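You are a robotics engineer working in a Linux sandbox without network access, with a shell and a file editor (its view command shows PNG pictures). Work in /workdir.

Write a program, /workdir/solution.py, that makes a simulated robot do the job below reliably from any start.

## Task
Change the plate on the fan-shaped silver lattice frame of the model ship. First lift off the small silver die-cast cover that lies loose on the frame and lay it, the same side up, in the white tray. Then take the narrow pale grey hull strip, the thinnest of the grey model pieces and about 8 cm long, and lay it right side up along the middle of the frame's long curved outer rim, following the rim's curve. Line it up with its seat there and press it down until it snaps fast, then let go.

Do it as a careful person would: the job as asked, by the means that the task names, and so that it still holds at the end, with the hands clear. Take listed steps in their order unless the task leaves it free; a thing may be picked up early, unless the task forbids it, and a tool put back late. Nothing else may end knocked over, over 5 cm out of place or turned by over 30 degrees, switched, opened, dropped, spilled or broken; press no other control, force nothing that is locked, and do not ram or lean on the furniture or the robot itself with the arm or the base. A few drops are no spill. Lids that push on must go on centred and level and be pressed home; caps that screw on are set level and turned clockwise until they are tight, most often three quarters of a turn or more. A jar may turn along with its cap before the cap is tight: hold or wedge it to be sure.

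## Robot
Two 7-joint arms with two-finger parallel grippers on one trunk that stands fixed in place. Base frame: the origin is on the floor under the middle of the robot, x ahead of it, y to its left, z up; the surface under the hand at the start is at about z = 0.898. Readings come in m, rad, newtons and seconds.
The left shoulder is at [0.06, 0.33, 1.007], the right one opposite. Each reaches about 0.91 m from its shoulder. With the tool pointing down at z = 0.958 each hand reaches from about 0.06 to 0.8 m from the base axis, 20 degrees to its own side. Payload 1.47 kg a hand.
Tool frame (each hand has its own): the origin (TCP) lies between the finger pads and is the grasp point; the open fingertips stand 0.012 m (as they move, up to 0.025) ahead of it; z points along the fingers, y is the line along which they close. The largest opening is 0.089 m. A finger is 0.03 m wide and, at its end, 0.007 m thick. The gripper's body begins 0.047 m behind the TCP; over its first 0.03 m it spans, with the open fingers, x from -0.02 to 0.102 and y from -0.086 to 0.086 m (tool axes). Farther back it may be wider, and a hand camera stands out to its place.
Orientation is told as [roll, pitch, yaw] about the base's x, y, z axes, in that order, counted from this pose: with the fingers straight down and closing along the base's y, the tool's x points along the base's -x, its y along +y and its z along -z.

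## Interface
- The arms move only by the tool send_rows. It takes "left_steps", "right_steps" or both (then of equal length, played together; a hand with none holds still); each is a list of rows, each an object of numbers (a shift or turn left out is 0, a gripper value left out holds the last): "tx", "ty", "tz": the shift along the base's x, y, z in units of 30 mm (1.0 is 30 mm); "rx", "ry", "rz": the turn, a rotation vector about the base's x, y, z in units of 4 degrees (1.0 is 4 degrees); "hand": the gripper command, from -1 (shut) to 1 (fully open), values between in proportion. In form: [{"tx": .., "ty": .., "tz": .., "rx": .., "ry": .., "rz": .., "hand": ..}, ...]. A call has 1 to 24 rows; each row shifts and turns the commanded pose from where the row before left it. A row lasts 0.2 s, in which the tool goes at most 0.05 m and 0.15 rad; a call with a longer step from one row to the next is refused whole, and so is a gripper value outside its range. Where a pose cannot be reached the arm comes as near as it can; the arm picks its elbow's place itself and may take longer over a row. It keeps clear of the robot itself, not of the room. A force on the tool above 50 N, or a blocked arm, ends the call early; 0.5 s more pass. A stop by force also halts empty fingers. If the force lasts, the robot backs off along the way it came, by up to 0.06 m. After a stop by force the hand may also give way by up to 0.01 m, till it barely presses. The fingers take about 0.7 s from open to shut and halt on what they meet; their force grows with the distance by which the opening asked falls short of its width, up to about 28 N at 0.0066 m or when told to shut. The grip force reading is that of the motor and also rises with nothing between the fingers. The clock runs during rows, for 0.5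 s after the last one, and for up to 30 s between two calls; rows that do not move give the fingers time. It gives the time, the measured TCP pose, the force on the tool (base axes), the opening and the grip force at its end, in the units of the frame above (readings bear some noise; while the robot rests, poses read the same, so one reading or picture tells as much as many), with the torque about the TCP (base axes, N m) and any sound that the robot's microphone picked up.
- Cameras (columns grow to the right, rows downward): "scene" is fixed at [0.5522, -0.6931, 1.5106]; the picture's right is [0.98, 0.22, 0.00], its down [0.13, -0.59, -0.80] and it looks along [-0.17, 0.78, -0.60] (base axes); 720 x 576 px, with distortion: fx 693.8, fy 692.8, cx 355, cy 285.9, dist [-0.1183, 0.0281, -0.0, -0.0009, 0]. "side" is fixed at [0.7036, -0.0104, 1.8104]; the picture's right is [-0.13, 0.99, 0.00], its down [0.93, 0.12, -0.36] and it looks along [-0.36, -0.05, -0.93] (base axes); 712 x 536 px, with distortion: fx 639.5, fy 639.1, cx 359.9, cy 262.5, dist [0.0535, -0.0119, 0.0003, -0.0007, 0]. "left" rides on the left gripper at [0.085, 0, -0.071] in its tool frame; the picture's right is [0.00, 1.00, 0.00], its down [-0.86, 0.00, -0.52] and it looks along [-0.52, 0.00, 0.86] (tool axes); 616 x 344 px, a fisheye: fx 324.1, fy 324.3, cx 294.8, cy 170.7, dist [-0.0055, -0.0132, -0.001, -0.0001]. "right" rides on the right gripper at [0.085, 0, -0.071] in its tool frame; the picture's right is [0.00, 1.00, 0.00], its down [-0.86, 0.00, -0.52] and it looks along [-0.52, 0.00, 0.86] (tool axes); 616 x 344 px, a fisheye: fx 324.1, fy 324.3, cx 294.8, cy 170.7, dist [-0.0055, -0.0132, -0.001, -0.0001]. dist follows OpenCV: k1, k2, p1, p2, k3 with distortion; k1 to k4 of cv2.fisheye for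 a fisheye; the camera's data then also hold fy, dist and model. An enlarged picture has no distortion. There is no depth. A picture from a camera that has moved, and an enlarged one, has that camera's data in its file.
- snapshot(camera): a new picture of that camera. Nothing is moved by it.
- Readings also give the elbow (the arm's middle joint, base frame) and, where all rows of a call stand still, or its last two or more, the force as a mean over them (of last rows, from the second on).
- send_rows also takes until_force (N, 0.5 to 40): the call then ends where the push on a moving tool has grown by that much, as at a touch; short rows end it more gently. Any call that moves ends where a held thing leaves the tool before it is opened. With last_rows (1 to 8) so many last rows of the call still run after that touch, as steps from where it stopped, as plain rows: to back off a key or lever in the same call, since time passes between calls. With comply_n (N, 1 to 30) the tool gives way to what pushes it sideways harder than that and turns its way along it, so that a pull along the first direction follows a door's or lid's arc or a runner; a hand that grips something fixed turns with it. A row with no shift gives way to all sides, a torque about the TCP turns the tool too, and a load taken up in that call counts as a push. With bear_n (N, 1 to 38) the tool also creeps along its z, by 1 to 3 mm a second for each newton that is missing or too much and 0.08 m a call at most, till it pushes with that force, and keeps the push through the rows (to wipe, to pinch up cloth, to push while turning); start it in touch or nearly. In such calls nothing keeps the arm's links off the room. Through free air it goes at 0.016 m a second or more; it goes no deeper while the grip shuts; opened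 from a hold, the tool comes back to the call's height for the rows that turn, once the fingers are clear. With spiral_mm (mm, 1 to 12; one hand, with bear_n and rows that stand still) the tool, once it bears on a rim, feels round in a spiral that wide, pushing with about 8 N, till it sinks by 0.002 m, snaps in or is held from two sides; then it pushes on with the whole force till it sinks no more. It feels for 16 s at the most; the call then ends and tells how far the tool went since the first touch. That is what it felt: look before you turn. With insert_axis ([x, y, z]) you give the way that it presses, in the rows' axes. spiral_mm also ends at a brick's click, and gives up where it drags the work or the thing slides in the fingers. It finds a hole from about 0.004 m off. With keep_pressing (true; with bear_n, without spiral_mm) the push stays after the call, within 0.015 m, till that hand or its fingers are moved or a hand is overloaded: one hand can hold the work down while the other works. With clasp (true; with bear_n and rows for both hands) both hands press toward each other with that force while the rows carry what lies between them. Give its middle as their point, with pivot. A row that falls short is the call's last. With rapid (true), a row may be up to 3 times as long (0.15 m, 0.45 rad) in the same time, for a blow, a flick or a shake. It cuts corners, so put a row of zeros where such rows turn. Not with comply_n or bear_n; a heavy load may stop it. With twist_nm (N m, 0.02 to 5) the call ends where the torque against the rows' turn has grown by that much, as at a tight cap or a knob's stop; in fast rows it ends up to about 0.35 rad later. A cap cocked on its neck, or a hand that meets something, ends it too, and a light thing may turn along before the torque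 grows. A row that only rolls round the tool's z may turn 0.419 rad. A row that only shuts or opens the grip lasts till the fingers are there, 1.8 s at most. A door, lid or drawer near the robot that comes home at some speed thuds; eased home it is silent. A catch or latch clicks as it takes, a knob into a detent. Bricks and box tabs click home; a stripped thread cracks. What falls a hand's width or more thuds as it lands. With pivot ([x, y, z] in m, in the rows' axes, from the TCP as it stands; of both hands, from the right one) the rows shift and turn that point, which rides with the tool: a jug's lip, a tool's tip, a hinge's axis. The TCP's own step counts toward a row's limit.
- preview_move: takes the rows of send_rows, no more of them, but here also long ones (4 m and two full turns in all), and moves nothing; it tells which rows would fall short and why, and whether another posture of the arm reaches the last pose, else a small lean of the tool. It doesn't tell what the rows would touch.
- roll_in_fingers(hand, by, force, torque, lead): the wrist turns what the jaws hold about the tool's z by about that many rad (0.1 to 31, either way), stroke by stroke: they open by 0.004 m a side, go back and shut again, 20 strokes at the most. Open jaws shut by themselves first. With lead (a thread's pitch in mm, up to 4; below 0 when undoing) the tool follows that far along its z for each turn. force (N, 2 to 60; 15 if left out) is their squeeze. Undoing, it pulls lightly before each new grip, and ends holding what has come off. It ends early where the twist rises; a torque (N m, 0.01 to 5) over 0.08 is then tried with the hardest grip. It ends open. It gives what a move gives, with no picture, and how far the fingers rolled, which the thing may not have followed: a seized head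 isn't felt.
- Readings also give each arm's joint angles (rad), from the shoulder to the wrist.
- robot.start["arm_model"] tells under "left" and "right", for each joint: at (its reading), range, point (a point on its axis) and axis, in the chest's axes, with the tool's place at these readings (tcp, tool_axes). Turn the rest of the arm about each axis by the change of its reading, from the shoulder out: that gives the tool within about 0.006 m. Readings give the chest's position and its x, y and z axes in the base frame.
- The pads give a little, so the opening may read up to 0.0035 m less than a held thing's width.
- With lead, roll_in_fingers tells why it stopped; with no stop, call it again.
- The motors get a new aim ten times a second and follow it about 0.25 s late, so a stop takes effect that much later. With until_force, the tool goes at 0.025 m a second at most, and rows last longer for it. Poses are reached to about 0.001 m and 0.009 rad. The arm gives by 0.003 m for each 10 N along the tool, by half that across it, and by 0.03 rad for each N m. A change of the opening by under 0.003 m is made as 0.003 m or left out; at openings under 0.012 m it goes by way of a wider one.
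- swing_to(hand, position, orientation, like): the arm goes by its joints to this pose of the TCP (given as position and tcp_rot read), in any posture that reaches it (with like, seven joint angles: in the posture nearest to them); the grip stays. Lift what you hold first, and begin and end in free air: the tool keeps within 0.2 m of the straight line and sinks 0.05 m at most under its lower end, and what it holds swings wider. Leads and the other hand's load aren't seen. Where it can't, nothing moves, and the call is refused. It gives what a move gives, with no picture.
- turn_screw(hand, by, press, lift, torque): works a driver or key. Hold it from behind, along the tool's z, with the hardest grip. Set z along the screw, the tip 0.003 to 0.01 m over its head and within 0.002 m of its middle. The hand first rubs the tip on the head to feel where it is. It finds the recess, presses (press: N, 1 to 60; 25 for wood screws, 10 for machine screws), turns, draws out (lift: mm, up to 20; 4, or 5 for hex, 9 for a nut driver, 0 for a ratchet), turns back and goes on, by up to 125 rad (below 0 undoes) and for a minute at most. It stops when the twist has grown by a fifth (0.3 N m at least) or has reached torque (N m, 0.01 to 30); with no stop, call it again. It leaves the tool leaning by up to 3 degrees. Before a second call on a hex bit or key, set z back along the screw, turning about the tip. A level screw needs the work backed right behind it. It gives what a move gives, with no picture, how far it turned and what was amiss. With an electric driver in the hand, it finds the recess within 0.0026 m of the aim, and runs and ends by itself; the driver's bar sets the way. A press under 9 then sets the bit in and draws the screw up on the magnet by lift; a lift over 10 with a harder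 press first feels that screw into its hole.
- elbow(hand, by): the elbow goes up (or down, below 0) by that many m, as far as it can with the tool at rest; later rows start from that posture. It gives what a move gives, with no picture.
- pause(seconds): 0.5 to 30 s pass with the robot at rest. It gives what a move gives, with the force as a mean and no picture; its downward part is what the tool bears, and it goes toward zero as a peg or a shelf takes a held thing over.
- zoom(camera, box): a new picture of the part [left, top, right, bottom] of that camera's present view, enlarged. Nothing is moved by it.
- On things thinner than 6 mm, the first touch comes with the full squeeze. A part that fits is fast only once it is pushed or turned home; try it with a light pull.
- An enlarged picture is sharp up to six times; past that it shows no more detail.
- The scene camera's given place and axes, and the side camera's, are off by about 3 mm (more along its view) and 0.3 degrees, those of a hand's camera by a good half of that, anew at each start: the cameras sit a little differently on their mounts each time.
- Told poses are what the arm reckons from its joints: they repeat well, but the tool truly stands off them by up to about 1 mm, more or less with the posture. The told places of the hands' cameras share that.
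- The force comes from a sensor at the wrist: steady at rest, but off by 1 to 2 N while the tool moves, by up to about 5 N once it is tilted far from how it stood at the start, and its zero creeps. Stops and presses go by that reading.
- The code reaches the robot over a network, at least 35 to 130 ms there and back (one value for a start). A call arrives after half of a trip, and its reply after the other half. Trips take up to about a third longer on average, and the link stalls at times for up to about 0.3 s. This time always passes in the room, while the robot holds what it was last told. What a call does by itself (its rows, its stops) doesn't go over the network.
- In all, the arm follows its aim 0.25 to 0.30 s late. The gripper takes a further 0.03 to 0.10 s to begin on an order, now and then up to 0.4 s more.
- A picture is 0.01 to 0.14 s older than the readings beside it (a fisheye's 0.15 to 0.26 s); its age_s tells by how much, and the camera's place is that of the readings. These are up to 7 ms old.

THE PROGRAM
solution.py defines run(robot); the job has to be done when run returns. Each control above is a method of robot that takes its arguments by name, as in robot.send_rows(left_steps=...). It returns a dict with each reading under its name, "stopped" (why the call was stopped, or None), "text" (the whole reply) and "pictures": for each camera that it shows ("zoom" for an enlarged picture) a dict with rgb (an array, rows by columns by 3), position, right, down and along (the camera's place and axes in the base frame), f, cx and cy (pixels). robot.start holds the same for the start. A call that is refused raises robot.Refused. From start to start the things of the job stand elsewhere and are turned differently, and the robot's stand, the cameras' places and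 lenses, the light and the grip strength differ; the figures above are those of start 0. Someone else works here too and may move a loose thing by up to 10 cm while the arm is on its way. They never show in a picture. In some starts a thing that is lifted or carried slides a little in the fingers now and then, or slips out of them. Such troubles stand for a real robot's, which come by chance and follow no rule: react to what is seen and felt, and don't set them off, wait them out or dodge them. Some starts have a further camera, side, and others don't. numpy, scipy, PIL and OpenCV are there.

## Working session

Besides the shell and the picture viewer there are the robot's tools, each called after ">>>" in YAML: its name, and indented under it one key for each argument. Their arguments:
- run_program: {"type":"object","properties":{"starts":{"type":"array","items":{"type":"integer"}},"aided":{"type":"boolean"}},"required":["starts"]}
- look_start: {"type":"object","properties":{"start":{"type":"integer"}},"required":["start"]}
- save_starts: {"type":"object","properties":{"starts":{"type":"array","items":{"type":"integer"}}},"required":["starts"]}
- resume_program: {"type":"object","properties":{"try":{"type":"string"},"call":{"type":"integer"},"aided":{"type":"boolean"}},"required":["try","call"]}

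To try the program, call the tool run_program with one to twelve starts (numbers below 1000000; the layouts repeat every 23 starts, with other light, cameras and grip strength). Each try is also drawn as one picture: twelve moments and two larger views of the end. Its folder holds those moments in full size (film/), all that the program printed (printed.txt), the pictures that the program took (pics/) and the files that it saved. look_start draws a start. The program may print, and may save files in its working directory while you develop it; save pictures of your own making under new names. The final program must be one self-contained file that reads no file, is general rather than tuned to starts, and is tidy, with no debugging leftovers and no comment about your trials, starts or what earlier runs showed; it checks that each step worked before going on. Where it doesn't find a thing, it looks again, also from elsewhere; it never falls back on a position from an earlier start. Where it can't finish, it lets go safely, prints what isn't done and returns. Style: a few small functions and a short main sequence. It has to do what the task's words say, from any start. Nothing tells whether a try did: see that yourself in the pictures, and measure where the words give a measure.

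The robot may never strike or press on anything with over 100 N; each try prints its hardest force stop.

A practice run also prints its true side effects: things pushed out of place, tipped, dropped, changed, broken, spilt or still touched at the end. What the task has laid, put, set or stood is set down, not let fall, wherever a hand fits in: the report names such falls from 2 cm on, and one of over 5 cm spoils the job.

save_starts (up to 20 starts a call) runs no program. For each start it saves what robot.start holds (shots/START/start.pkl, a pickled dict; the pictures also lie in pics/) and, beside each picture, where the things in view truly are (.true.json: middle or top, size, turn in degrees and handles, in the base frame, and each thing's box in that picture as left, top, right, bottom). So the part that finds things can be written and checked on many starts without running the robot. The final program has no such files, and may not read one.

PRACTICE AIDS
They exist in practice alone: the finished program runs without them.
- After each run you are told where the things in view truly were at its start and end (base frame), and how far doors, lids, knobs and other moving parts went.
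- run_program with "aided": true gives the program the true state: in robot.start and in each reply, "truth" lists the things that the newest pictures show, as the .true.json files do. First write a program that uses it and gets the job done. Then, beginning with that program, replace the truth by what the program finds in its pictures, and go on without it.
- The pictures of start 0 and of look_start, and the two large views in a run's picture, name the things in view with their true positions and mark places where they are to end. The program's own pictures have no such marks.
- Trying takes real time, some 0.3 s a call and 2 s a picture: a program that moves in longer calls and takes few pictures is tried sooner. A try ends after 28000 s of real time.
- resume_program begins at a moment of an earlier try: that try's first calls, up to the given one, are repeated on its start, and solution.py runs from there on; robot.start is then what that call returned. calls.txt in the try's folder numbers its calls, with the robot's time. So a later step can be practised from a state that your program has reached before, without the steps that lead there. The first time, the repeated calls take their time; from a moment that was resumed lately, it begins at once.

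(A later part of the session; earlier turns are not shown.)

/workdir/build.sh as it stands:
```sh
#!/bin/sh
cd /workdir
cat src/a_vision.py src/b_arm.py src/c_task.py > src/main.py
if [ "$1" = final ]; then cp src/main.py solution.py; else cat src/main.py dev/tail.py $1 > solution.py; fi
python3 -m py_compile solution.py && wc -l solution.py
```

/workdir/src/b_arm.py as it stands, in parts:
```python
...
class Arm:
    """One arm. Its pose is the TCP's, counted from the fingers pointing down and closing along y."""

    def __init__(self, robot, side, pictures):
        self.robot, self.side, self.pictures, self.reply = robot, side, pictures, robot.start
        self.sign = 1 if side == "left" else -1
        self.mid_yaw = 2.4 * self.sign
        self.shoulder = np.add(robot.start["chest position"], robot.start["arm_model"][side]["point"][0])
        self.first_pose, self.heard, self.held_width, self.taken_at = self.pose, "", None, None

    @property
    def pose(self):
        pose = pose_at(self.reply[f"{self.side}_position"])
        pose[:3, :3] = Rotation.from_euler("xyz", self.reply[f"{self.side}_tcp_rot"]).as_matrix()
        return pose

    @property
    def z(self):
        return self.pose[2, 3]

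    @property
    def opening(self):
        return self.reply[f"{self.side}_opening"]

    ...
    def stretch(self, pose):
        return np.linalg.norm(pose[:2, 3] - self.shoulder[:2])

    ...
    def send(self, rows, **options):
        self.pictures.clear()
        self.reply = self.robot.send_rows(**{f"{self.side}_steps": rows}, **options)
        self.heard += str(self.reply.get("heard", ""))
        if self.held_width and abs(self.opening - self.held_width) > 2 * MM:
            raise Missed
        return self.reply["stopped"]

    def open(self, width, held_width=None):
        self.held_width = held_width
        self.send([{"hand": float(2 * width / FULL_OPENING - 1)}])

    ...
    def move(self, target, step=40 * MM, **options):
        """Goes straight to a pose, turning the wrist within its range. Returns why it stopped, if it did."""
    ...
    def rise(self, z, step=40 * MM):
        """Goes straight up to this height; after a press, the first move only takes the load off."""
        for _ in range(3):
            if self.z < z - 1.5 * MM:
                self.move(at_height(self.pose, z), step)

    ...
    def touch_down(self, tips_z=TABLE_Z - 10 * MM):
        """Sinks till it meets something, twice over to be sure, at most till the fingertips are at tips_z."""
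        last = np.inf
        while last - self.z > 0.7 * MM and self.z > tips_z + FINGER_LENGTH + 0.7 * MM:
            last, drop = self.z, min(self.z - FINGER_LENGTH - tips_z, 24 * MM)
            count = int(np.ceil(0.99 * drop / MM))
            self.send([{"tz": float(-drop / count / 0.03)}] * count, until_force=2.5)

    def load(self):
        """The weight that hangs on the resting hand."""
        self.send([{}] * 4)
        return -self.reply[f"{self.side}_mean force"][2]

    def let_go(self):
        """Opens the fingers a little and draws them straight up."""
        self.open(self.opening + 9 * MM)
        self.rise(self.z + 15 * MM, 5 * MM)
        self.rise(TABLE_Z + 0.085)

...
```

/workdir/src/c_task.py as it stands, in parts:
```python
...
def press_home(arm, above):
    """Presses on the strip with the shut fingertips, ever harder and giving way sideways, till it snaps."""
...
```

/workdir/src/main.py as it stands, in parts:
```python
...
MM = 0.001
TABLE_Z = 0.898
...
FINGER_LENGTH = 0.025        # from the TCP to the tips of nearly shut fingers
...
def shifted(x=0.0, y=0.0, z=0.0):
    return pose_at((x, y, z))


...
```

```bash
cd /workdir && cat src/c_task.py && cat dev/tail.py && cat dev/x_tip3.py
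```

```text
# ---------------------------------------------------------------- the cover

def spot_cover(bench, arm, tray, place, height):
    """Looks down on a place from this height. Returns the cover's pose near it, or None."""
    arm.hover(place, height)
    picture = bench.look(arm.side)
    seen, share = fit(picture, TRAY, tray, 20 * MM, lift=3 * MM, tilt=0.005)
    return find_cover(picture, seen if share > 0.4 else tray, place)


def locate_cover(bench, arm, tray, place):
    """Looks for the cover at a place and, failing that, round about it."""
    arm.rise(TABLE_Z + 0.085)
    arm.open(FULL_OPENING)
    for x, y in ((0, 0), (0.08, 0), (-0.08, 0), (0, 0.08), (0, -0.08)):
        cover = spot_cover(bench, arm, tray, shifted(x, y) @ level(place), 0.16)
        if cover is not None:
            return cover
    raise Unfinished("the cover is nowhere to be seen")


def lies_in_tray(cover, tray):
    ends = np.array([(cover @ shifted(y=end))[:3, 3] for end in (-40 * MM, 40 * MM)])
    return inside_tray(tray, ends).min() > 6 * MM


def pick_cover(bench, arm, tray, cover):
    """Checks the cover's place from close by and grips it by its long sides."""
    arm.open(42 * MM)
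    cover = spot_cover(bench, arm, tray, arm.grip_pose(cover), 0.09)
    if cover is None:
        raise Missed
    hand = arm.leaning(at_height(arm.grip_pose(cover), TABLE_Z + TRAY.height + FINGER_LENGTH + 4 * MM))
    arm.move(at_height(hand, hand[2, 3] + 20 * MM))
    arm.move(hand, 10 * MM)
    arm.touch_down()
    arm.rise(arm.z + 3.5 * MM)
    arm.grip(COVER_WIDTH, COVER_WIDTH)


def lay_in_tray(bench, arm, tray):
    """Carries the cover to the tray, end first, and sets it on the floor; or puts it back if the tray has gone."""
    z = arm.z + COVER_LIFT
    arm.rise(z, 8 * MM)
    aside = pose_at(arm.pose[:3, 3], yaw_of(arm.grip_pose(tray @ QUARTER_TURN)))
    arm.move(aside)
    arm.move(arm.leaning(pose_at((*tray[:2, 3], z), yaw_of(aside))), 25 * MM)
    seen, share = fit(bench.look(arm.side), TRAY, tray, 20 * MM, lift=3 * MM, tilt=0.005)
    if share > 0.5:
        arm.move(arm.leaning(at_height(arm.grip_pose(seen), z)))
        arm.touch_down()
        arm.let_go()
    else:
        arm.move(aside, 25 * MM)
        arm.put_back()


def move_cover(bench):
    place = bench.locate(FRAME) @ shifted(x=-0.07)
    for _ in range(8):
        tray = bench.locate(TRAY)
        arm = bench.nearer_arm(place, tray)
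        cover = locate_cover(bench, arm, tray, arm.grip_pose(place))
        if lies_in_tray(cover, tray):
            return
        try:
            pick_cover(bench, arm, tray, cover)
            lay_in_tray(bench, arm, tray)
        except Missed:
            arm.let_go()
        place = arm.pose @ QUARTER_TURN
    raise Unfinished("the cover is not in the tray")


# ---------------------------------------------------------------- the strip

def pick_strip(bench, arm, strip, frame):
    """Grips the strip by its long edges, with the fingertips on the table. Returns its pose in the hand."""
    arm.open(24 * MM)
    strip = bench.inspect(arm, STRIP, strip, yaw_of(frame) - yaw_of(strip))
    if strip is None:
        raise Missed
    hand = arm.grip_pose(strip @ shifted(x=-2 * MM), yaw_of(frame) - yaw_of(strip))
    arm.move(at_height(hand, TABLE_Z + FINGER_LENGTH + 12 * MM), 10 * MM)
    arm.touch_down()
    arm.send([{"tz": -0.6 * MM / 0.03}])
    arm.grip(STRIP_WIDTH, 3.7 * MM)
    return np.linalg.inv(arm.pose) @ strip


def sight_seat(bench, arm, frame, held):
    """Holds the strip over a dark cell beside its seat, and measures it and the seat's holes in one picture.

    Returns the frame's pose and the hand's pose that puts the pegs over the holes, or None twice.
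    """
    arm.rise(CARRY_Z, 4 * MM)
    for _ in range(4):
        view = level(frame @ shifted(x=-31 * MM) @ SEAT @ np.linalg.inv(held))
        arm.move(at_height(view, CARRY_Z), 20 * MM)
        seen, share = fit(bench.look(arm.side), FRAME, frame, 20 * MM, lift=4 * MM, tilt=0.005)
        if share > 0.5 and distance(seen, frame) < 6 * MM:
            picture = arm.zoom(arm.pose @ held)
            holes, holes_share = fit(picture, HOLES, level(seen) @ SEAT, 2 * MM, lift=2 * MM)
            over_holes = arm.z - arm.taken_at[2, 3] + STRIP.height - HOLES.height
            strip, strip_share = fit(picture, STRIP, at_height(arm.pose @ held, holes[2, 3] + over_holes), 6 * MM)
            if holes_share > 0.6 and strip_share > 0.4:
                return seen, level(holes @ np.linalg.inv(strip) @ arm.pose)
        frame = seen if share > 0.5 else bench.search(FRAME)
        if frame is None:
            break
    return None, None


def strip_on_seat(bench, arm, frame):
    """Whether the hand's camera shows the strip lying where its seat is."""
    frame, _ = fit(bench.look(arm.side), FRAME, frame, 12 * MM, lift=2 * MM, tilt=0.005)
    seat = frame @ SEAT @ shifted(z=1.5 * MM)
    strip, share = fit(arm.zoom(seat), STRIP, seat, 2 * MM)
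    return share > 0.3 and distance(strip, seat) < 3 * MM


def press_home(arm, above):
    """Presses on the strip with the shut fingertips, ever harder and giving way sideways, till it snaps."""
    arm.open(0)
    arm.move(above, 15 * MM)
    arm.touch_down(TABLE_Z + 5 * MM)
    for force in range(8, 39, 3):
        if not arm.snapped:
            arm.send([{}] * 3, bear_n=force, comply_n=1)
    arm.rise(TABLE_Z + 0.085)
    arm.open(24 * MM)
    return arm.snapped


def seat_strip(bench, arm, frame, held):
    """Lays the held strip with its pegs in their holes and presses it home. Tells whether it sits fast."""
    frame, goal = sight_seat(bench, arm, frame, held)
    if goal is None:
        arm.put_back()
        return False
    above = at_height(goal, arm.taken_at[2, 3] + HOLES.height + 6 * MM)
    arm.move(above, 10 * MM)
    arm.touch_down(TABLE_Z + 5 * MM)
    arm.let_go()
    return strip_on_seat(bench, arm, frame) and press_home(arm, above) and strip_on_seat(bench, arm, frame)


def mount_strip(bench):
    for _ in range(5):
        strip, frame = bench.locate(STRIP), bench.locate(FRAME)
        arm = bench.nearer_arm(strip, frame)
        try:
            if seat_strip(bench, arm, frame, pick_strip(bench, arm, strip, frame)):
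                return
        except Missed:
            arm.let_go()
            arm.open(FULL_OPENING)
            arm.hover(level(arm.pose), 0.12)
        if arm.snapped:
            break
    raise Unfinished("the strip is not fast on the rim")


def run(robot):
    bench = Bench(robot)
    try:
        move_cover(bench)
        mount_strip(bench)
    except Unfinished as trouble:
        print("Not done:", trouble)
    for arm in bench.arms:
        arm.park()


# ======================================================== dev logging
import sys as _sys
def _fmt(p):
    return 'None' if p is None else '(%.1f %.1f %.1f | %.2f %.2f %.2f)' % (*(p[:3,3]*1000), *Rotation.from_matrix(p[:3,:3]).as_euler('xyz',degrees=True))
_N=[0]; _SEEN={}
class _Spy:
    def __init__(s, r): s.r=r; s.start=r.start; s.Refused=r.Refused; s.tr(r.start)
    def tr(s, r):
        for t in r.get('truth', []):
            if t['name'] in ('narrow hull strip','die-cast hull cover','metal ship frame','parts tray'):
                v=(t.get('centre',t.get('top')),t.get('yaw'),t.get('tilt'))
                if t['name']=='parts tray': v=(v[0][:2],v[1])
                if _SEEN.get(t['name'])!=v: _SEEN[t['name']]=v; print('      TRUE',t['name'],v)
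    def __getattr__(s, name):
        def call(**kw):
            r=getattr(s.r,name)(**kw); _N[0]+=1
            who=[f.f_code.co_name for f in (_sys._getframe(i) for i in range(1,4))]
            if name=='send_rows':
                side='left' if 'left_steps' in kw else 'right'
                o={k:v for k,v in kw.items() if not k.endswith('_steps')}
                print('%3d %5.1f %s %s n=%d %s p=%s rot=%s F=%s op=%.1f g=%.0f %s %s'%(_N[0],r['clock'],side[0].upper(),'<'.join(who[1:]),len(kw[side+'_steps']),o or '',
                    np.round(np.array(r[side+'_position'])*1000,1).tolist(),np.round(np.degrees(r[side+'_tcp_rot']),1).tolist(),r[side+'_contact_force'],r[side+'_opening']*1000,r[side+'_grip_force'],
                    ('STOP '+r['stopped'].split('): ')[-1][:(14 if 'changed by as much' in r['stopped'] else 120)]) if r['stopped'] else '',{k:v for k,v in r.items() if 'heard' in k or 'went' in k or 'short' in k} or ''))
            else: print('%3d %s %s'%(_N[0],name,kw))
            s.tr(r)
            return r
        return call
_fit,_find,_run=fit,find,run
def fit(picture, shape, guess, *a, **k):
    r=_fit(picture, shape, guess, *a, **k)
    if _sys._getframe(1).f_code.co_name not in ('find','<genexpr>','<listcomp>'): print('      fit',shape.name,_fmt(guess),'->',_fmt(r[0]),'%.2f'%r[1])
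    return r
def find(picture, shape, *a, **k):
    r=_find(picture, shape, *a, **k); print('      find',shape.name,_fmt(r[0]),'%.2f'%r[1]); return r
_find_cover,_bm=find_cover,best_matches
def best_matches(grid,shape,match):
    r=_bm(grid,shape,match); _SEEN['bm']=r; return r
def find_cover(*a):
    r=_find_cover(*a); print('      find_cover',_fmt(r),['%.2f@%.0f,%.0f'%(s,*(p[:2,3]*1000)) for p,s in _SEEN['bm'][:3]]); return r
def run(robot):
    import io, contextlib, traceback
    buf=io.StringIO()
    try:
        with contextlib.redirect_stdout(buf): _run(_Spy(robot))
    finally:
        open('log.txt','w').write(buf.getvalue())
        for l in buf.getvalue().splitlines():
            if l.startswith('Not done'): print(l)
        print('slips',buf.getvalue().count('left the tool'))

def _arm(robot, side):
    arm=Arm.__new__(Arm); arm.robot=robot; arm.side=side; arm.pictures={}; arm.reply=robot.start; arm.heard=''; arm.held_width=None; arm.mid_yaw=2.4*(1 if side=='left' else -1)
    arm.shoulder=np.array([0.06,0.33*(1 if side=='left' else -1),1.0])
    return arm
def _run(robot):
    side='left' if robot.start['left_opening']<0.02 else 'right'
    arm=_arm(robot,side)
    def show(tag):
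        r=arm.reply; print('   ##',tag,r.get(side+'_mean force'),r[side+'_ft_torque'])
    arm.touch_down(); arm.send([{}]*3); show('tips')
    d=(arm.shoulder[:2]-arm.pose[:2,3]); d/=np.linalg.norm(d)
    F=12
    arm.send([{}]*3,bear_n=F); show('stiff')
    for sgn,n in ((1,8),(-1,8)):
      for k in range(n):
        if arm.snapped: break
        arm.send([{'tx':float(sgn*d[0]/30),'ty':float(sgn*d[1]/30)},{},{}],bear_n=F); show(k)
    arm.rise(arm.z+20*MM)
```

```bash
cd /workdir && ls runs | tail -20 && cat dev/lg.sh dev/sum.sh dev/one.sh && for r in runs/036*; do echo $r; cat $r/log.txt | cut -c1-220; done
```

```text
027_start10
027_start2
027_start3
027_start5
028_start0
029_start0
030_start2
031_start5
032_start10
033_start23
033_start24
033_start25
033_start26
033_start27
033_start28
033_start29
033_start30
034_start23
035_start26
036_start23
#!/bin/sh
# compact log
sed -e 's/send<//' -e 's/  */ /g' -e 's/die-cast hull //; s/narrow hull //; s/metal ship //; s/parts //' -e "s/{'until_force': 2.5}//" -e 's/the force on t//' -e 's/, /,/g' runs/$1/log.txt | cut -c1-220
#!/bin/sh
# one block per start: the seating and anything unusual
python3 /workdir/dev/sum.py "$@"
#!/bin/sh
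for r in "$@"; do echo "== $r"; dev/lg.sh $r | grep -v -E "cover|tray" | sed "s/,'comply_n': 1//; s/op=.* g=[0-9]*//; s/_run //" | paste -sd' ' | sed 's/  *\([0-9]* [0-9.]* [LR] \)/\n\1/g'; done
runs/036_start23
      TRUE die-cast hull cover ([0.623, -0.052, 0.909], 89.0, 0)
      TRUE parts tray ([0.62, -0.05], -90.0)
      TRUE metal ship frame ([0.42, -0.1, 0.903], -90.0, 0)
      TRUE narrow hull strip ([0.506, -0.101, 0.91], -89.0, 0)
  1  96.9 R send<touch_down n=24 {'until_force': 2.5} p=[504.7, -97.9, 935.0] rot=[-0.2, 0.1, -88.5] F=[-0.2, -0.4, 0.6] op=0.0 g=22 STOP the force on t 
  2  98.2 R send<touch_down n=22 {'until_force': 2.5} p=[504.8, -97.9, 935.0] rot=[-0.2, 0.1, -88.5] F=[-0.3, -0.4, 0.9] op=0.0 g=22 STOP the force on t 
  3  99.4 R send<_run n=3  p=[504.9, -97.9, 935.0] rot=[-0.2, 0.1, -88.5] F=[-0.2, -0.4, 0.7] op=0.0 g=22  
   ## tips [-0.24, -0.35, 0.73] [0.01, -0.02, 0.0]
  4 100.6 R send<_run n=3 {'bear_n': 12} p=[505.1, -97.9, 934.7] rot=[0.0, 0.3, -88.6] F=[-3.7, -1.6, 12.8] op=0.0 g=22  
   ## stiff [-3.41, -1.54, 10.52] [-0.08, 0.04, -0.01]
  5 101.8 R send<_run n=3 {'bear_n': 12} p=[505.0, -97.9, 934.7] rot=[0.2, 0.3, -88.6] F=[-0.7, -0.2, 10.4] op=0.0 g=22  
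   ## 0 [-0.94, -0.37, 10.89] [-0.04, -0.04, 0.01]
  6 103.0 R send<_run n=3 {'bear_n': 12} p=[505.0, -97.9, 934.7] rot=[0.3, 0.4, -88.6] F=[0.8, 0.6, 11.2] op=0.0 g=22  
   ## 1 [0.71, 0.53, 11.17] [-0.05, -0.07, 0.01]
  7 104.1 R send<_run n=3 {'bear_n': 12} p=[504.9, -98.0, 934.7] rot=[0.5, 0.5, -88.5] F=[1.8, 1.2, 12.1] op=0.0 g=22  
   ## 2 [1.7, 1.16, 12.08] [-0.04, -0.09, 0.02]
  8 105.3 R send<_run n=3 {'bear_n': 12} p=[504.1, -98.7, 933.5] rot=[0.5, 0.5, -88.6] F=[2.0, 1.2, 10.2] op=0.0 g=22  {'heard': 'snap'}
      TRUE narrow hull strip ([0.506, -0.101, 0.909], -90.0, 0)
   ## 3 [2.2, 1.32, 10.08] [-0.01, -0.11, 0.01]
  9 106.3 R send<move n=1  p=[500.8, -99.3, 946.5] rot=[0.0, 0.3, -88.6] F=[0.0, 0.2, 0.0] op=0.0 g=23  
 10 107.1 R send<move n=1  p=[500.9, -100.3, 953.6] rot=[0.1, 0.3, -88.6] F=[-0.3, 0.1, -0.3] op=0.0 g=22  
```

```bash
cd /workdir && sh dev/lg.sh 033_start23 | cut -c1-210 | tail -60
```

```text
 find frame (510.1 -96.6 909.5 | 0.31 -0.16 0.07) 0.67
 find frame (494.1 -30.5 908.1 | -0.04 -0.02 15.02) 0.28
 find frame (853.9 -139.2 907.0 | 0.00 -0.01 138.37) 0.09
 42 67.8 R open n=1 p=[622.3,-47.2,1058.0] rot=[-0.2,0.2,-89.6] F=[-0.3,0.1,-0.1] op=24.0 g=0 
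 43 70.2 R move n=9 p=[352.0,150.5,955.9] rot=[0.2,-0.4,-90.1] F=[0.1,-0.2,-0.4] op=24.0 g=0 
 44 zoom {'camera': 'right','box': [159,120,419,250]}
 find strip (350.7 151.0 902.0 | -0.05 -0.01 -0.05) 0.97
 45 71.7 R move n=3 p=[349.3,151.0,934.9] rot=[-0.2,0.2,-90.1] F=[-0.3,0.4,-0.1] op=24.0 g=0 
 46 75.1 R touch_down n=22  p=[348.8,151.4,922.2] rot=[-0.2,0.1,-90.1] F=[-0.1,0.2,0.2] op=24.0 g=0 STOP  
 47 76.4 R touch_down n=10  p=[348.8,151.3,922.2] rot=[-0.2,0.1,-90.1] F=[-0.4,-0.1,0.4] op=24.0 g=0 STOP  
 48 77.2 R pick_strip n=1 p=[348.9,151.4,922.2] rot=[-0.2,0.2,-90.1] F=[-0.3,0.0,0.0] op=24.0 g=0 
 49 78.9 R open n=1 p=[349.2,151.4,922.0] rot=[-0.1,0.2,-90.1] F=[-0.1,0.1,0.2] op=9.6 g=17 
 TRUE strip ([0.35,0.148,0.899],-91.0,1)
 50 80.7 R move n=6 p=[348.7,151.5,941.4] rot=[-0.1,0.2,-90.1] F=[-0.1,0.1,-0.3] op=9.6 g=16 
 TRUE strip ([0.35,0.149,0.918],-91.0,1)
 51 84.0 R move n=14 p=[474.5,-96.2,941.5] rot=[-0.1,0.2,-90.1] F=[-0.4,0.0,-0.4] op=9.6 g=17 
 TRUE strip ([0.476,-0.099,0.919],-91.0,1)
 52 snapshot {'camera': 'right'}
 fit frame (510.1 -96.6 909.5 | 0.00 0.00 0.07) -> (508.1 -99.3 908.1 | -0.27 -0.02 0.21) 0.63
 53 zoom {'camera': 'right','box': [163,173,423,303]}
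 fit seat (505.6 -97.4 909.6 | 0.00 0.00 0.21) -> (505.2 -97.2 908.8 | 0.00 -0.00 0.62) 1.00
 fit strip (476.0 -96.6 920.6 | -0.05 -0.01 -0.05) -> (475.6 -95.2 920.6 | -0.05 -0.01 -1.05) 0.65
 54 85.5 R move n=3 p=[505.1,-97.7,939.4] rot=[0.2,-0.2,-88.2] F=[-0.4,0.2,0.0] op=9.6 g=17 
 TRUE strip ([0.506,-0.101,0.916],-89.0,0)
 55 88.2 R touch_down n=12  p=[504.6,-97.3,932.6] rot=[0.2,-0.2,-88.1] F=[-0.5,-0.2,0.6] op=9.6 g=16 STOP  
 TRUE strip ([0.506,-0.101,0.91],-89.0,0)
 56 89.5 R touch_down n=5  p=[504.7,-97.3,932.6] rot=[0.2,-0.2,-88.1] F=[-0.5,-0.2,0.7] op=9.6 g=17 STOP  
 57 90.5 R open n=1 p=[504.7,-97.3,932.6] rot=[0.2,-0.2,-88.1] F=[-0.3,0.0,0.0] op=18.8 g=0 
 58 91.9 R move n=4 p=[504.6,-96.9,948.0] rot=[0.2,-0.2,-88.1] F=[-0.4,0.0,-0.1] op=18.8 g=0 
 59 92.7 R move n=1 p=[504.1,-97.2,983.0] rot=[0.2,-0.2,-88.1] F=[0.2,0.1,0.0] op=18.8 g=0 
 60 snapshot {'camera': 'right'}
 fit frame (508.1 -99.3 908.1 | -0.27 -0.02 0.21) -> (507.1 -98.0 908.0 | -0.34 0.27 0.41) 0.76
 61 zoom {'camera': 'right','box': [161,100,421,230]}
 fit strip (504.6 -96.1 911.0 | -0.34 0.27 0.41) -> (506.4 -97.2 911.0 | -0.34 0.27 0.87) 0.96
 62 93.9 R open n=1 p=[504.5,-97.4,982.8] rot=[0.2,-0.2,-88.1] F=[-0.2,0.1,-0.2] op=0.0 g=22 
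 63 95.1 R move n=3 p=[504.3,-97.2,938.5] rot=[-0.2,0.2,-88.5] F=[-0.1,0.2,0.1] op=0.0 g=22 
 64 96.9 R touch_down n=11  p=[504.8,-97.8,934.9] rot=[-0.2,0.1,-88.5] F=[-0.2,-0.4,0.6] op=0.0 g=22 STOP  
 65 98.2 R touch_down n=7  p=[504.9,-97.8,934.9] rot=[-0.2,0.1,-88.5] F=[-0.3,-0.4,0.9] op=0.0 g=23 STOP  
 66 99.4 R press_home n=3 {'bear_n': 8,'comply_n': 1} p=[505.1,-97.8,934.6] rot=[0.0,0.2,-88.6] F=[-1.4,-0.6,7.8] op=0.0 g=22 
 67 100.6 R press_home n=3 {'bear_n': 11,'comply_n': 1} p=[505.0,-97.8,934.6] rot=[0.1,0.3,-88.6] F=[-0.4,0.0,10.4] op=0.0 g=21 
 68 101.8 R press_home n=3 {'bear_n': 14,'comply_n': 1} p=[505.0,-97.8,934.6] rot=[0.2,0.3,-88.6] F=[-2.3,-0.9,14.5] op=0.0 g=22 
 69 103.0 R press_home n=3 {'bear_n': 17,'comply_n': 1} p=[505.0,-97.9,934.5] rot=[0.3,0.4,-88.6] F=[-1.8,-0.5,17.6] op=0.0 g=22 
 70 104.1 R press_home n=3 {'bear_n': 20,'comply_n': 1} p=[504.8,-97.7,934.5] rot=[0.8,0.1,-88.6] F=[-1.4,0.1,18.5] op=0.0 g=22 
 71 105.3 R press_home n=3 {'bear_n': 23,'comply_n': 1} p=[504.7,-97.8,934.5] rot=[1.0,0.2,-88.6] F=[-0.6,-0.5,21.7] op=0.0 g=22 
 72 106.5 R press_home n=3 {'bear_n': 26,'comply_n': 1} p=[504.6,-97.8,934.4] rot=[1.1,0.2,-88.6] F=[-1.7,0.7,26.9] op=0.0 g=22 
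 73 107.7 R press_home n=3 {'bear_n': 29,'comply_n': 1} p=[504.8,-97.7,934.4] rot=[0.8,0.1,-88.6] F=[-1.7,-1.0,28.6] op=0.0 g=22 
 74 108.9 R press_home n=3 {'bear_n': 32,'comply_n': 1} p=[504.7,-97.8,934.4] rot=[1.0,0.2,-88.6] F=[-1.7,-0.6,31.7] op=0.0 g=22 
 75 110.1 R press_home n=3 {'bear_n': 35,'comply_n': 1} p=[504.7,-97.9,934.6] rot=[1.2,0.0,-88.4] F=[-2.2,0.6,35.0] op=0.0 g=22 
 76 111.3 R press_home n=3 {'bear_n': 38,'comply_n': 1} p=[504.6,-97.9,934.6] rot=[1.4,0.1,-88.4] F=[-0.8,-0.3,38.3] op=0.0 g=22 
 77 112.3 R move n=2 p=[497.0,-101.1,960.6] rot=[0.0,-0.7,-88.4] F=[-0.3,0.3,0.2] op=0.0 g=23 {'heard': 'snap'}
 TRUE frame ([0.419,-0.1,0.903],-90.0,0)
 TRUE strip ([0.504,-0.102,0.909],-90.0,0)
 78 113.1 R move n=1 p=[496.9,-101.1,982.9] rot=[-0.1,-0.7,-88.3] F=[-0.2,0.3,0.2] op=0.0 g=22 
 79 114.1 R open n=1 p=[497.0,-101.4,982.8] rot=[-0.1,-0.7,-88.4] F=[-0.2,0.0,-0.1] op=24.0 g=0 
 80 snapshot {'camera': 'right'}
 fit frame (508.1 -99.3 908.1 | -0.27 -0.02 0.21) -> (506.6 -98.5 907.5 | -0.22 0.10 0.18) 0.79
 81 zoom {'camera': 'right','box': [175,93,435,223]}
 fit strip (504.1 -96.6 910.5 | -0.22 0.10 0.18) -> (504.4 -97.8 910.5 | -0.22 0.10 0.22) 0.99
 82 115.3 R move n=2 p=[496.5,-101.1,1048.0] rot=[-0.1,-0.7,-88.3] F=[-0.4,0.6,-0.6] op=24.0 g=0 
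 83 118.3 R move n=12 p=[330.1,-450.9,1168.0] rot=[0.2,-0.5,-0.1] F=[-0.4,0.1,-0.1] op=24.0 g=0 
```

```bash
cd /workdir && sh dev/sum.sh 033; sh dev/sum.sh 027; cat dev/sum.py; cat dev/view.py
```

```text
033_start23 calls 83 t 118.3 snap ['-'] grips ['25.2', '9.6'] fits ['0.65', '0.96', '0.99']
      cover:[0.623,-0.052,0.909],89.0,0 tray:[0.62,-0.05],-90.0 frame:[0.419,-0.1,0.903],-90.0,0 strip:[0.504,-0.102,0.909],-90.0,0
033_start24 calls 187 t 237.8 snap [] grips ['25.2', '24.7', '9.6', '9.1', '9.1'] fits ['0.60', '0.47', '0.27', '0.26', '0.25'] slips ['14:send<move', '75:send<move', '115:send<move', '180:send<move']
      cover:[0.711,-0.007,0.909],-91.0,0 tray:[0.72,0.0],-90.0 frame:[0.482,-0.05,0.903],-90.0,0 strip:[0.565,-0.049,0.909],-89.0,167
     ! Not done: the strip is not fast on the rim
033_start25 calls 70 t 105.3 snap ['14'] grips ['25.1', '9.6'] fits ['0.60', '0.97', '0.98']
      cover:[0.668,-0.047,0.909],-91.0,0 tray:[0.67,-0.05],-90.0 frame:[0.389,-0.192,0.903],-90.0,0 strip:[0.475,-0.194,0.909],-89.0,0
033_start26 calls 84 t 126.4 snap ['-'] grips ['25.2', '9.5'] fits ['0.65', '0.92', '0.97']
      cover:[0.72,-0.054,0.909],91.0,0 tray:[0.72,-0.05],-90.0 frame:[0.478,-0.101,0.903],-90.0,0 strip:[0.564,-0.103,0.909],-90.0,0
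033_start27 calls 99 t 149.3 snap ['35'] grips ['25.2', '25.2', '9.5'] fits ['0.62', '0.96', '0.98'] slips ['15:send<move']
      cover:[0.671,0.001,0.909],89.0,0 tray:[0.67,0.0],-90.0 frame:[0.387,-0.16,0.903],-90.0,0 strip:[0.473,-0.163,0.909],-90.0,0
033_start28 calls 86 t 134.7 snap ['-'] grips ['25.2', '9.7'] fits ['0.68', '0.93', '0.97']
      cover:[0.67,0.001,0.909],88.0,0 tray:[0.67,0.0],-90.0 frame:[0.463,-0.051,0.903],-90.0,0 strip:[0.549,-0.053,0.909],-90.0,0
033_start29 calls 85 t 126.4 snap ['26'] grips ['25.2', '9.5'] fits ['0.64', '0.97', '0.98']
      cover:[0.672,-0.05,0.909],89.0,0 tray:[0.67,-0.05],-90.0 frame:[0.471,-0.1,0.903],-90.0,0 strip:[0.557,-0.102,0.909],-90.0,0
033_start30 calls 156 t 199.9 snap ['14'] grips ['25.2', '25.2', '25.2', '9.6', '9.6'] fits ['0.68', '0.99', '0.99'] slips ['16:send<move', '38:send<move', '107:send<move']
      cover:[0.621,-0.098,0.909],-91.0,0 tray:[0.62,-0.1],-90.0 frame:[0.288,-0.15,0.903],-90.0,0 strip:[0.374,-0.152,0.909],-90.0,0
027_start0 calls 71 t 110.2 snap ['-'] grips ['25.2', '9.5'] fits ['0.64', '0.99']
      cover:[0.621,-0.048,0.909],90.0,0 tray:[0.62,-0.05],-90.0 frame:[0.416,-0.101,0.903],-90.0,0 strip:[0.502,-0.103,0.909],-90.0,0
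027_start1 calls 128 t 172.3 snap ['19'] grips ['25.2', '25.2', '25.2', '25.2', '9.5'] fits ['0.60', '0.85'] slips ['14:send<move', '35:send<move', '55:send<move'] heard ['121:pop']
      cover:[0.71,0.001,0.909],-92.0,0 tray:[0.72,0.0],-90.0 frame:[0.481,-0.049,0.903],-90.0,0 strip:[0.568,-0.05,0.91],-90.0,0
027_start2 calls 78 t 116.5 snap ['-'] grips ['25.4', '9.7'] fits ['0.64', '0.98']
      cover:[0.665,-0.046,0.909],-91.0,0 tray:[0.67,-0.05],-90.0 frame:[0.387,-0.193,0.903],-90.0,0 strip:[0.473,-0.195,0.909],-90.0,0
027_start3 calls 98 t 144.3 snap ['19'] grips ['25.2', '25.2', '9.6'] fits ['0.65', '0.96'] slips ['16:send<move']
      cover:[0.723,-0.061,0.909],90.0,0 tray:[0.72,-0.05],-90.0 frame:[0.479,-0.1,0.903],-90.0,0 strip:[0.565,-0.102,0.909],-90.0,0
027_start5 calls 80 t 122.2 snap ['-'] grips ['25.1', '9.6'] fits ['0.64', '0.98']
      cover:[0.67,0.001,0.909],89.0,0 tray:[0.67,0.0],-90.0 frame:[0.463,-0.049,0.903],-89.0,0 strip:[0.549,-0.05,0.909],-89.0,0
027_start10 calls 79 t 125.3 snap ['-'] grips ['25.2', '9.7'] fits ['0.63', '0.94']
      cover:[0.667,0.002,0.909],-92.0,0 tray:[0.67,0.0],-90.0 frame:[0.424,-0.047,0.903],-89.0,0 strip:[0.51,-0.048,0.909],-89.0,0
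import sys,glob,re
for d in sorted(glob.glob(f'/workdir/runs/{sys.argv[1]}_start*'),key=lambda d:int(d.split('start')[-1])):
    try: L=open(d+'/log.txt').read().splitlines()
    except Exception as e: print(d,e); continue
    calls=[l for l in L if re.match(r'\s*\d+ ',l)]
    t=[float(l.split()[1]) for l in calls if re.match(r'\s*\d+\s+[\d.]+ [LR] ',l)]
    snaps=[(re.search(r"bear_n': (\d+)",l) or [0,'-'])[1] for l in calls if 'snap' in l and 'snapshot' not in l]
    sounds=[l.split()[0]+':'+re.search(r"'heard': '([^']*)",l)[1][:30] for l in calls if "'heard'" in l and "'snap'" not in l]
    slips=[l.split()[0]+':'+l.split()[3] for l in calls if 'left the tool' in l]
    grips=[re.search(r'op=([\d.]+)',l)[1] for l in calls if 'send<open' in l and float(re.search(r' g=(-?\d+)',l)[1])>8 and float(re.search(r'op=([\d.]+)',l)[1])>1]
    odd=[l[:200] for l in L if re.search('Not done|Error|above|blocked|short',l)]
    last={}
    first={}
    for l in L:
        m=re.match(r'\s*TRUE (.*?) \((.*)\)',l)
        if m: last[m[1].split()[-1]]=m[2]; first.setdefault(m[1].split()[-1],m[2])
    fits=[re.search(r'([\d.]+)$',l)[1] for l in L if l.strip().startswith('fit strip')]
    print(d.split('/')[-1],'calls',len(calls),'t',t[-1],'snap',snaps,'grips',grips,'fits',fits,*(['slips',slips] if slips else []),*(['heard',sounds] if sounds else []))
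    if last: print('     ',' '.join(f"{k}:{v.replace(' ','')}" for k,v in last.items()))
    for l in odd: print('     !',l)
import json,sys,glob,os
exec(open('/workdir/src/main.py').read())
def load(p):
    c=json.load(open(p.replace('.png','.json')))
    for k in ['position','right','down','along','dist']:
        if k in c: c[k]=np.array(c[k])
    c['rgb']=cv2.imread(p)[...,::-1].copy(); return c
def fmt(p):
    return 'None' if p is None else '(%.2f %.2f %.2f | %.2f %.2f %.2f)' % (*(p[:3,3]*1000), *Rotation.from_matrix(p[:3,:3]).as_euler('xyz',degrees=True))
def draw(pic,*pairs,scale=1):
    im=cv2.resize(pic['rgb'][...,::-1].copy(),None,fx=scale,fy=scale,interpolation=cv2.INTER_CUBIC)
    for shape,pose in pairs:
        if pose is None: continue
        P=shape.points@pose[:3,:3].T+pose[:3,3]; N=shape.normals@pose[:3,:3].T
        pixel=np.linalg.norm(pose[:3,3]-pic['position'])/pic['f']; fin=max(1e-3,2.5*pixel)
        off,clear,seen=edge_offsets(pic,P,N,fin,0.7*pixel)
        for (u,v),o,c in zip(project(pic,P),off,clear):
            if abs(u)<5000 and abs(v)<5000: cv2.circle(im,(int(((u+.5)*scale-.5)*16),int(((v+.5)*scale-.5)*16)),16,(0,255,0) if c and abs(o)<0.3*fin else (0,0,255),-1,cv2.LINE_AA,4)
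    return im
def sheet(out,ims,cols):
    H=max(i.shape[0] for i in ims); W=max(i.shape[1] for i in ims); rows=(len(ims)+cols-1)//cols
    M=np.zeros((rows*H,cols*W,3),np.uint8)
    for k,i in enumerate(ims): M[k//cols*H:k//cols*H+i.shape[0],k%cols*W:k%cols*W+i.shape[1]]=i
    cv2.imwrite(out,M)
```

```bash
cd /workdir && python3 - <<'EOF'
import re
p='src/c_task.py'; s=open(p).read()
a=s.index('def press_home'); b=s.index('def seat_strip')
s=s[:a]+'''def press_home(arm, above):
    """Presses on the strip with the shut fingertips, ever harder and easing it to and fro, till it snaps."""
    arm.open(0)
    arm.move(above, 15 * MM)
    arm.touch_down(TABLE_Z + 5 * MM)
    touched, inward = arm.tips, (arm.shoulder[:2] - arm.tips[:2]) / arm.stretch(arm.pose)
    for force in (12, 18, 26, 36):
        for way in (inward, -inward):
            for _ in range(force // 2):
                if arm.snapped or (arm.tips - touched)[:2] @ way > 1 * MM:
                    break
                tx, ty = map(float, way * 1.2 * MM / 0.03)
                arm.send([{"tx": tx, "ty": ty}, {}, {}], bear_n=force)
    arm.rise(TABLE_Z + 0.085)
    arm.open(24 * MM)
    return arm.snapped


'''+s[b:]
open(p,'w').write(s)
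p='src/b_arm.py'; s=open(p).read()
a=s.index('    def load(self)'); b=s.index('    def let_go')
s=s[:a]+s[b:]
s=s.replace('''    @property
    def opening(self):''','''    @property
    def tips(self):
        return (self.pose @ shifted(z=-FINGER_LENGTH))[:3, 3]

    @property
    def opening(self):''')
open(p,'w').write(s)
EOF
cat > dev/x_press.py <<'EOF'

def _arm(robot, side):
    arm=Arm.__new__(Arm); arm.robot=robot; arm.side=side; arm.pictures={}; arm.reply=robot.start; arm.heard=''; arm.held_width=None; arm.mid_yaw=2.4*(1 if side=='left' else -1)
    arm.shoulder=np.array([0.06,0.33*(1 if side=='left' else -1),1.0])
    return arm
def _run(robot):
    side='left' if robot.start['left_opening']<0.02 else 'right'
    arm=_arm(robot,side)
    press_home(arm,arm.pose)
EOF
./build.sh dev/x_press.py
```

```text
695 solution.py
```

>>> resume_program:
  try: "033_start26"
  call: 64
  aided: true

```text
start 26: the program ran to its end; ended at 111 s after 8 calls; force stops 0; side effects: none; picture: runs/037_start26/film.png
truly, at the start (base frame, m): die-cast hull cover middle [0.511, -0.101, 0.912], turned -90.0 degrees; parts tray top [0.72, -0.05, 0.903], turned -90.0 degrees; metal ship frame middle [0.48, -0.1, 0.903], turned -90.0 degrees; narrow hull strip middle [0.449, 0.148, 0.899], turned -90.0 degrees; tweezers middle [0.696, 0.08, 0.905], turned -21.0 degrees; tweezers leg middle [0.691, 0.088, 0.905], turned to -0.0 degrees (shut 0.0, open 5.0); phone middle [0.695, 0.243, 0.906], turned -96.0 degrees; strip of black tape middle [0.649, -0.211, 0.9], turned -90.0 degrees; remote number 9 key middle [0.751, 0.16, 0.917], slid to -0.0 (shut 0.0, open 0.001); parts tray middle [0.72, -0.05, 0.91], turned -90.0 degrees; cable clip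 middle [0.657, 0.355, 0.906], turned -62.0 degrees; remote number 8 key middle [0.754, 0.17, 0.917], slid to -0.0 (shut 0.0, open 0.001); measuring cup middle [0.764, 0.11, 0.916], turned -90.0 degrees; remote number 6 key middle [0.761, 0.157, 0.917], slid to -0.0 (shut 0.0, open 0.001); remote number 7 key middle [0.757, 0.181, 0.917], slid to -0.0 (shut 0.0, open 0.001); remote number 5 key middle [0.764, 0.167, 0.917], slid to -0.0 (shut 0.0, open 0.001)
truly, at the end (base frame, m): die-cast hull cover middle [0.72, -0.054, 0.909], turned 91.0 degrees; parts tray top [0.72, -0.05, 0.903], turned -90.0 degrees; metal ship frame middle [0.48, -0.1, 0.903], turned -90.0 degrees; narrow hull strip middle [0.566, -0.102, 0.909], turned -90.0 degrees; strip of black tape middle [0.649, -0.211, 0.9], turned -90.0 degrees; parts tray middle [0.72, -0.05, 0.91], turned -90.0 degrees; port frame screw middle [0.399, -0.056, 0.913], turned to 0.0 degrees (shut 0.0, open 3240.0); starboard frame screw middle [0.399, -0.144, 0.913], turned to 0.0 degrees (shut 0.0, open 3240.0); nipper handle middle [0.711, -0.227, 0.904], turned to -0.0 degrees (shut 0.0, open 16.0); tweezers middle [0.696, 0.08, 0.905], turned -21.0 degrees; tweezers leg middle [0.691, 0.088, 0.905], turned to -0.0 degrees (shut 0.0, open 5.0); sprue nippers middle [0.757, -0.23, 0.904], turned -106.0 degrees; large deck panel middle [0.815, -0.184, 0.905], turned -18.0 degrees; computer mouse middle [0.711, -0.337, 0.918], turned -78.0 degrees; measuring cup middle [0.764, 0.11, 0.916], turned -90.0 degrees; small screw middle [0.871, -0.12, 0.906], turned 17.0 degrees
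truly, parts that move: tweezers leg turns from 0 (shut) to 5 (open) degrees: -0 at the start, -0 to -0 on the way, -0 at the end; remote number 9 key slides from 0 (shut) to 1 (open) mm: -0 at the start, -0 to -0 on the way, -0 at the end; remote number 8 key slides from 0 (shut) to 1 (open) mm: -0 at the start, -0 to -0 on the way, -0 at the end; remote number 6 key slides from 0 (shut) to 1 (open) mm: -0 at the start, -0 to -0 on the way, -0 at the end; remote number 7 key slides from 0 (shut) to 1 (open) mm: -0 at the start, -0 to -0 on the way, -0 at the end; remote number 5 key slides from 0 (shut) to 1 (open) mm: -0 at the start, -0 to -0 on the way, -0 at the end; port frame screw turns from 0 (shut) to 3240 (open) degrees: 0 at the start, 0 to 0 on the way, 0 at the end; starboard frame screw turns from 0 (shut) to 3240 (open) degrees: 0 at the start, 0 to 0 on the way, 0 at the end
slips 0
```

>>> resume_program:
  try: "033_start28"
  call: 66
  aided: true

```text
start 28: the program ran to its end; ended at 123 s after 11 calls; force stops 0; side effects: none; picture: runs/038_start28/film.png
truly, at the start (base frame, m): die-cast hull cover middle [0.496, -0.051, 0.912], turned -90.0 degrees; parts tray top [0.67, 0.0, 0.903], turned -90.0 degrees; metal ship frame middle [0.465, -0.05, 0.903], turned -90.0 degrees; narrow hull strip middle [0.399, 0.198, 0.899], turned -90.0 degrees; strip of black tape middle [0.599, -0.161, 0.9], turned -90.0 degrees; nipper handle middle [0.661, -0.177, 0.904], turned to -0.0 degrees (shut 0.0, open 16.0); parts tray middle [0.67, 0.0, 0.91], turned -90.0 degrees; computer mouse middle [0.661, -0.287, 0.918], turned -78.0 degrees; tweezers middle [0.646, 0.13, 0.905], turned -21.0 degrees; tweezers leg middle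 [0.641, 0.138, 0.905], turned to -0.0 degrees (shut 0.0, open 5.0); phone middle [0.645, 0.293, 0.906], turned -96.0 degrees; sprue nippers middle [0.707, -0.18, 0.904], turned -106.0 degrees; cable clip middle [0.607, 0.405, 0.906], turned -62.0 degrees; window insert middle [0.649, -0.352, 0.901], turned -19.0 degrees
truly, at the end (base frame, m): die-cast hull cover middle [0.67, 0.001, 0.909], turned 88.0 degrees; parts tray top [0.67, 0.0, 0.903], turned -90.0 degrees; metal ship frame middle [0.464, -0.05, 0.903], turned -90.0 degrees; narrow hull strip middle [0.55, -0.052, 0.909], turned -90.0 degrees; strip of black tape middle [0.599, -0.161, 0.9], turned -90.0 degrees; parts tray middle [0.67, 0.0, 0.91], turned -90.0 degrees; starboard frame screw middle [0.384, -0.094, 0.913], turned to 0.0 degrees (shut 0.0, open 3240.0); port frame screw middle [0.384, -0.006, 0.913], turned to 0.0 degrees (shut 0.0, open 3240.0); nipper handle middle [0.661, -0.177, 0.904], turned to -0.0 degrees (shut 0.0, open 16.0); tweezers middle [0.646, 0.13, 0.905], turned -21.0 degrees; tweezers leg middle [0.641, 0.138, 0.905], turned to -0.0 degrees (shut 0.0, open 5.0); sprue nippers middle [0.707, -0.18, 0.904], turned -106.0 degrees; large deck panel middle [0.765, -0.134, 0.905], turned -18.0 degrees; computer mouse middle [0.661, -0.287, 0.918], turned -78.0 degrees; measuring cup middle [0.714, 0.16, 0.916], turned -90.0 degrees; small screw middle [0.821, -0.07, 0.906], turned 17.0 degrees
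truly, parts that move: nipper handle turns from 0 (shut) to 16 (open) degrees: -0 at the start, -0 to -0 on the way, -0 at the end; tweezers leg turns from 0 (shut) to 5 (open) degrees: -0 at the start, -0 to -0 on the way, -0 at the end; remote number 9 key slides from 0 (shut) to 1 (open) mm: -0 at the start, -0 to -0 on the way, -0 at the end; remote channel down key slides from 0 (shut) to 1 (open) mm: -0 at the start, -0 to -0 on the way, -0 at the end; torch button slides from 0 (shut) to 2 (open) mm: -0 at the start, -0 to -0 on the way, -0 at the end; lamp remote key slides from 0 (shut) to 1 (open) mm: -0 at the start, -0 to -0 on the way, -0 at the end; remote number 7 key slides from 0 (shut) to 1 (open) mm: -0 at the start, -0 to -0 on the way, -0 at the end; remote number 8 key slides from 0 (shut) to 1 (open) mm: -0 at the start, -0 to -0 on the way, -0 at the end
slips 0
```

```bash
cd /workdir && ls runs | tail -2; for r in $(ls runs | tail -2); do sh dev/lg.sh $r | grep -v -E "cover|tray"; done
```

```text
037_start26
038_start28
 TRUE frame ([0.48,-0.1,0.903],-90.0,0)
 TRUE strip ([0.566,-0.101,0.91],-90.0,0)
 1 102.8 R open n=1 p=[565.2,-98.8,939.6] rot=[-0.1,-0.1,-88.3] F=[-0.4,0.4,-0.5] op=0.0 g=22 
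 2 103.7 R move n=1 p=[565.2,-98.9,938.1] rot=[-0.1,-0.2,-88.3] F=[-0.5,0.3,-0.6] op=0.0 g=23 
 3 105.3 R touch_down n=10  p=[565.3,-99.1,935.3] rot=[-0.1,-0.1,-88.3] F=[-0.2,0.6,0.6] op=0.0 g=23 STOP  
 4 106.6 R touch_down n=8  p=[565.3,-99.2,935.3] rot=[-0.2,-0.2,-88.3] F=[-0.3,0.5,0.7] op=0.0 g=23 STOP  
 5 107.8 R press_home n=3 {'bear_n': 12} p=[564.8,-99.4,934.1] rot=[0.3,0.0,-88.4] F=[-2.2,-0.4,10.2] op=0.0 g=22 {'heard': 'snap'}
 TRUE strip ([0.566,-0.102,0.909],-90.0,0)
 6 108.9 R move n=2 p=[563.9,-99.5,975.2] rot=[-0.5,-0.2,-88.8] F=[-0.4,0.7,-1.0] op=0.0 g=22 
 7 109.7 R move n=1 p=[563.8,-99.4,983.8] rot=[-0.5,-0.2,-88.8] F=[-0.1,0.3,-0.2] op=0.0 g=23 
 8 110.8 R open n=1 p=[563.9,-99.4,983.8] rot=[-0.5,-0.2,-88.8] F=[-0.1,0.2,-0.3] op=23.9 g=0 
 TRUE frame ([0.465,-0.05,0.903],-90.0,0)
 TRUE strip ([0.551,-0.051,0.91],-90.0,0)
 1 110.5 R open n=1 p=[551.1,-50.2,939.6] rot=[0.0,0.1,-88.1] F=[0.0,-0.1,0.0] op=0.0 g=21 
 2 111.3 R move n=1 p=[551.2,-50.2,939.6] rot=[0.0,0.1,-88.1] F=[-0.1,0.0,0.2] op=0.0 g=21 
 3 113.3 R touch_down n=12  p=[550.9,-49.6,935.4] rot=[0.0,0.1,-88.1] F=[-0.3,-0.4,0.9] op=0.0 g=21 STOP  
 4 114.7 R touch_down n=8  p=[551.0,-49.6,935.4] rot=[0.0,0.0,-88.1] F=[-0.3,-0.3,0.9] op=0.0 g=21 STOP  
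 5 115.9 R press_home n=3 {'bear_n': 12} p=[551.0,-49.6,935.1] rot=[0.4,0.2,-88.1] F=[-3.6,-2.2,11.6] op=0.0 g=20 
 6 117.2 R press_home n=3 {'bear_n': 12} p=[550.9,-49.6,935.1] rot=[0.5,0.3,-88.1] F=[-2.4,-0.7,12.4] op=0.0 g=20 
 7 118.4 R press_home n=3 {'bear_n': 12} p=[550.9,-49.7,935.2] rot=[0.7,0.4,-88.1] F=[-0.3,0.3,11.5] op=0.0 g=20 
 8 119.7 R press_home n=3 {'bear_n': 12} p=[549.9,-50.5,934.2] rot=[0.7,0.5,-88.1] F=[0.6,0.8,11.1] op=0.0 g=20 {'heard': 'snap'}
 TRUE frame ([0.464,-0.05,0.903],-90.0,0)
 TRUE strip ([0.55,-0.052,0.909],-90.0,0)
 9 120.7 R move n=2 p=[546.9,-53.0,973.6] rot=[0.1,-0.1,-88.1] F=[-0.1,-0.4,-0.7] op=0.0 g=21 
 10 121.6 R move n=1 p=[547.0,-52.7,983.9] rot=[0.1,-0.2,-88.1] F=[-0.2,0.1,-0.3] op=0.0 g=21 
 11 122.6 R open n=1 p=[547.0,-52.7,983.8] rot=[0.1,-0.2,-88.0] F=[-0.3,0.1,-0.2] op=23.9 g=0 
```

View /workdir/start0/pics/000_side.png

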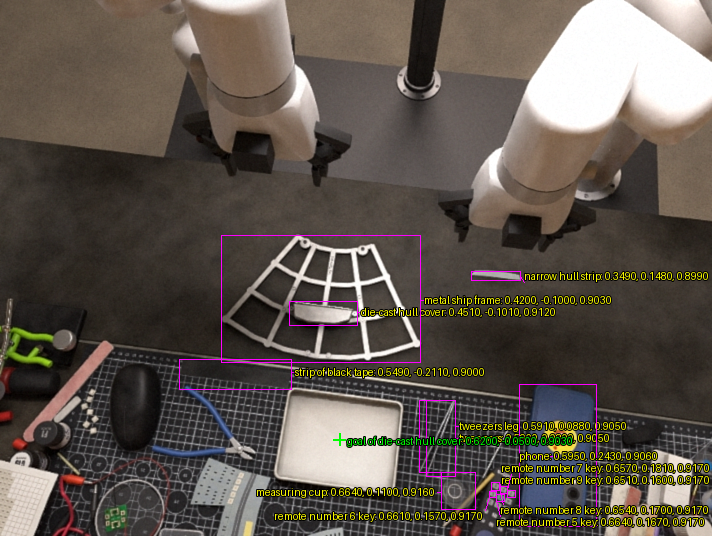

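```bash
cd /workdir && ls runs/033_start24 runs/033_start24/pics | head -120 | paste -sd' '; ls shots | paste -sd' '; ls dev
```

```text
runs/033_start24: calls.txt film film.png log.txt pics printed.txt solution.py  runs/033_start24/pics: 000_left.json 000_left.png 000_right.json 000_right.png 000_scene.json 000_scene.png 000_side.json 000_side.png 005_left.json 005_left.png 009_left.json 009_left.png 022_scene.json 022_scene.png 023_right.json 023_right.png 024_left.json 024_left.png 025_side.json 025_side.png 028_left.json 028_left.png 032_left.json 032_left.png 044_left.json 044_left.png 055_scene.json 055_scene.png 056_right.json 056_right.png 057_left.json 057_left.png 058_side.json 058_side.png 062_scene.json 062_scene.png 063_right.json 063_right.png 064_left.json 064_left.png 065_side.json 065_side.png 069_left.json 069_left.png 070_scene.json 070_scene.png 071_right.json 071_right.png 072_side.json 072_side.png 076_zoom.json 076_zoom.png 086_left.json 086_left.png 088_left.json 088_left.png 089_zoom.json 089_zoom.png 097_scene.json 097_scene.png 098_right.json 098_right.png 099_left.json 099_left.png 100_side.json 100_side.png 107_zoom.json 107_zoom.png 119_scene.json 119_scene.png 120_right.json 120_right.png 121_left.json 121_left.png 122_side.json 122_side.png 126_zoom.json 126_zoom.png 134_right.json 134_right.png 135_zoom.json 135_zoom.png 142_scene.json 142_scene.png 143_right.json 143_right.png 144_left.json 144_left.png 145_side.json 145_side.png 149_zoom.json 149_zoom.png 152_zoom.json 152_zoom.png 156_zoom.json 156_zoom.png 157_right.json 157_right.png 161_zoom.json 161_zoom.png 167_scene.json 167_scene.png 168_right.json 168_right.png 169_left.json 169_left.png 170_side.json 170_side.png 174_zoom.json 174_zoom.png
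0 1 10 11 2 3 4 5 6 7 8 9
base.py
beforeafter.py
cal.pkl
cal2.pkl
calib.py
calib2.py
coverset.py
e1.py
e2.py
e3.py
e4.py
e5.py
e6.py
lg.sh
one.sh
seatstats.py
sights.py
sum.py
sum.sh
t_blob.py
t_blob2.py
t_blob3.py
t_blob4.py
t_cover.py
t_holes.py
t_holes2.py
t_holes3.py
t_outline.py
t_search.py
t_trans.py
tail.py
tools.py
view.py
x_drop.py
x_grip.py
x_map.py
x_prec.py
x_prec2.py
x_press.py
x_ramp.py
x_tip.py
x_tip2.py
x_tip3.py
x_torque.py
x_trials.py
```

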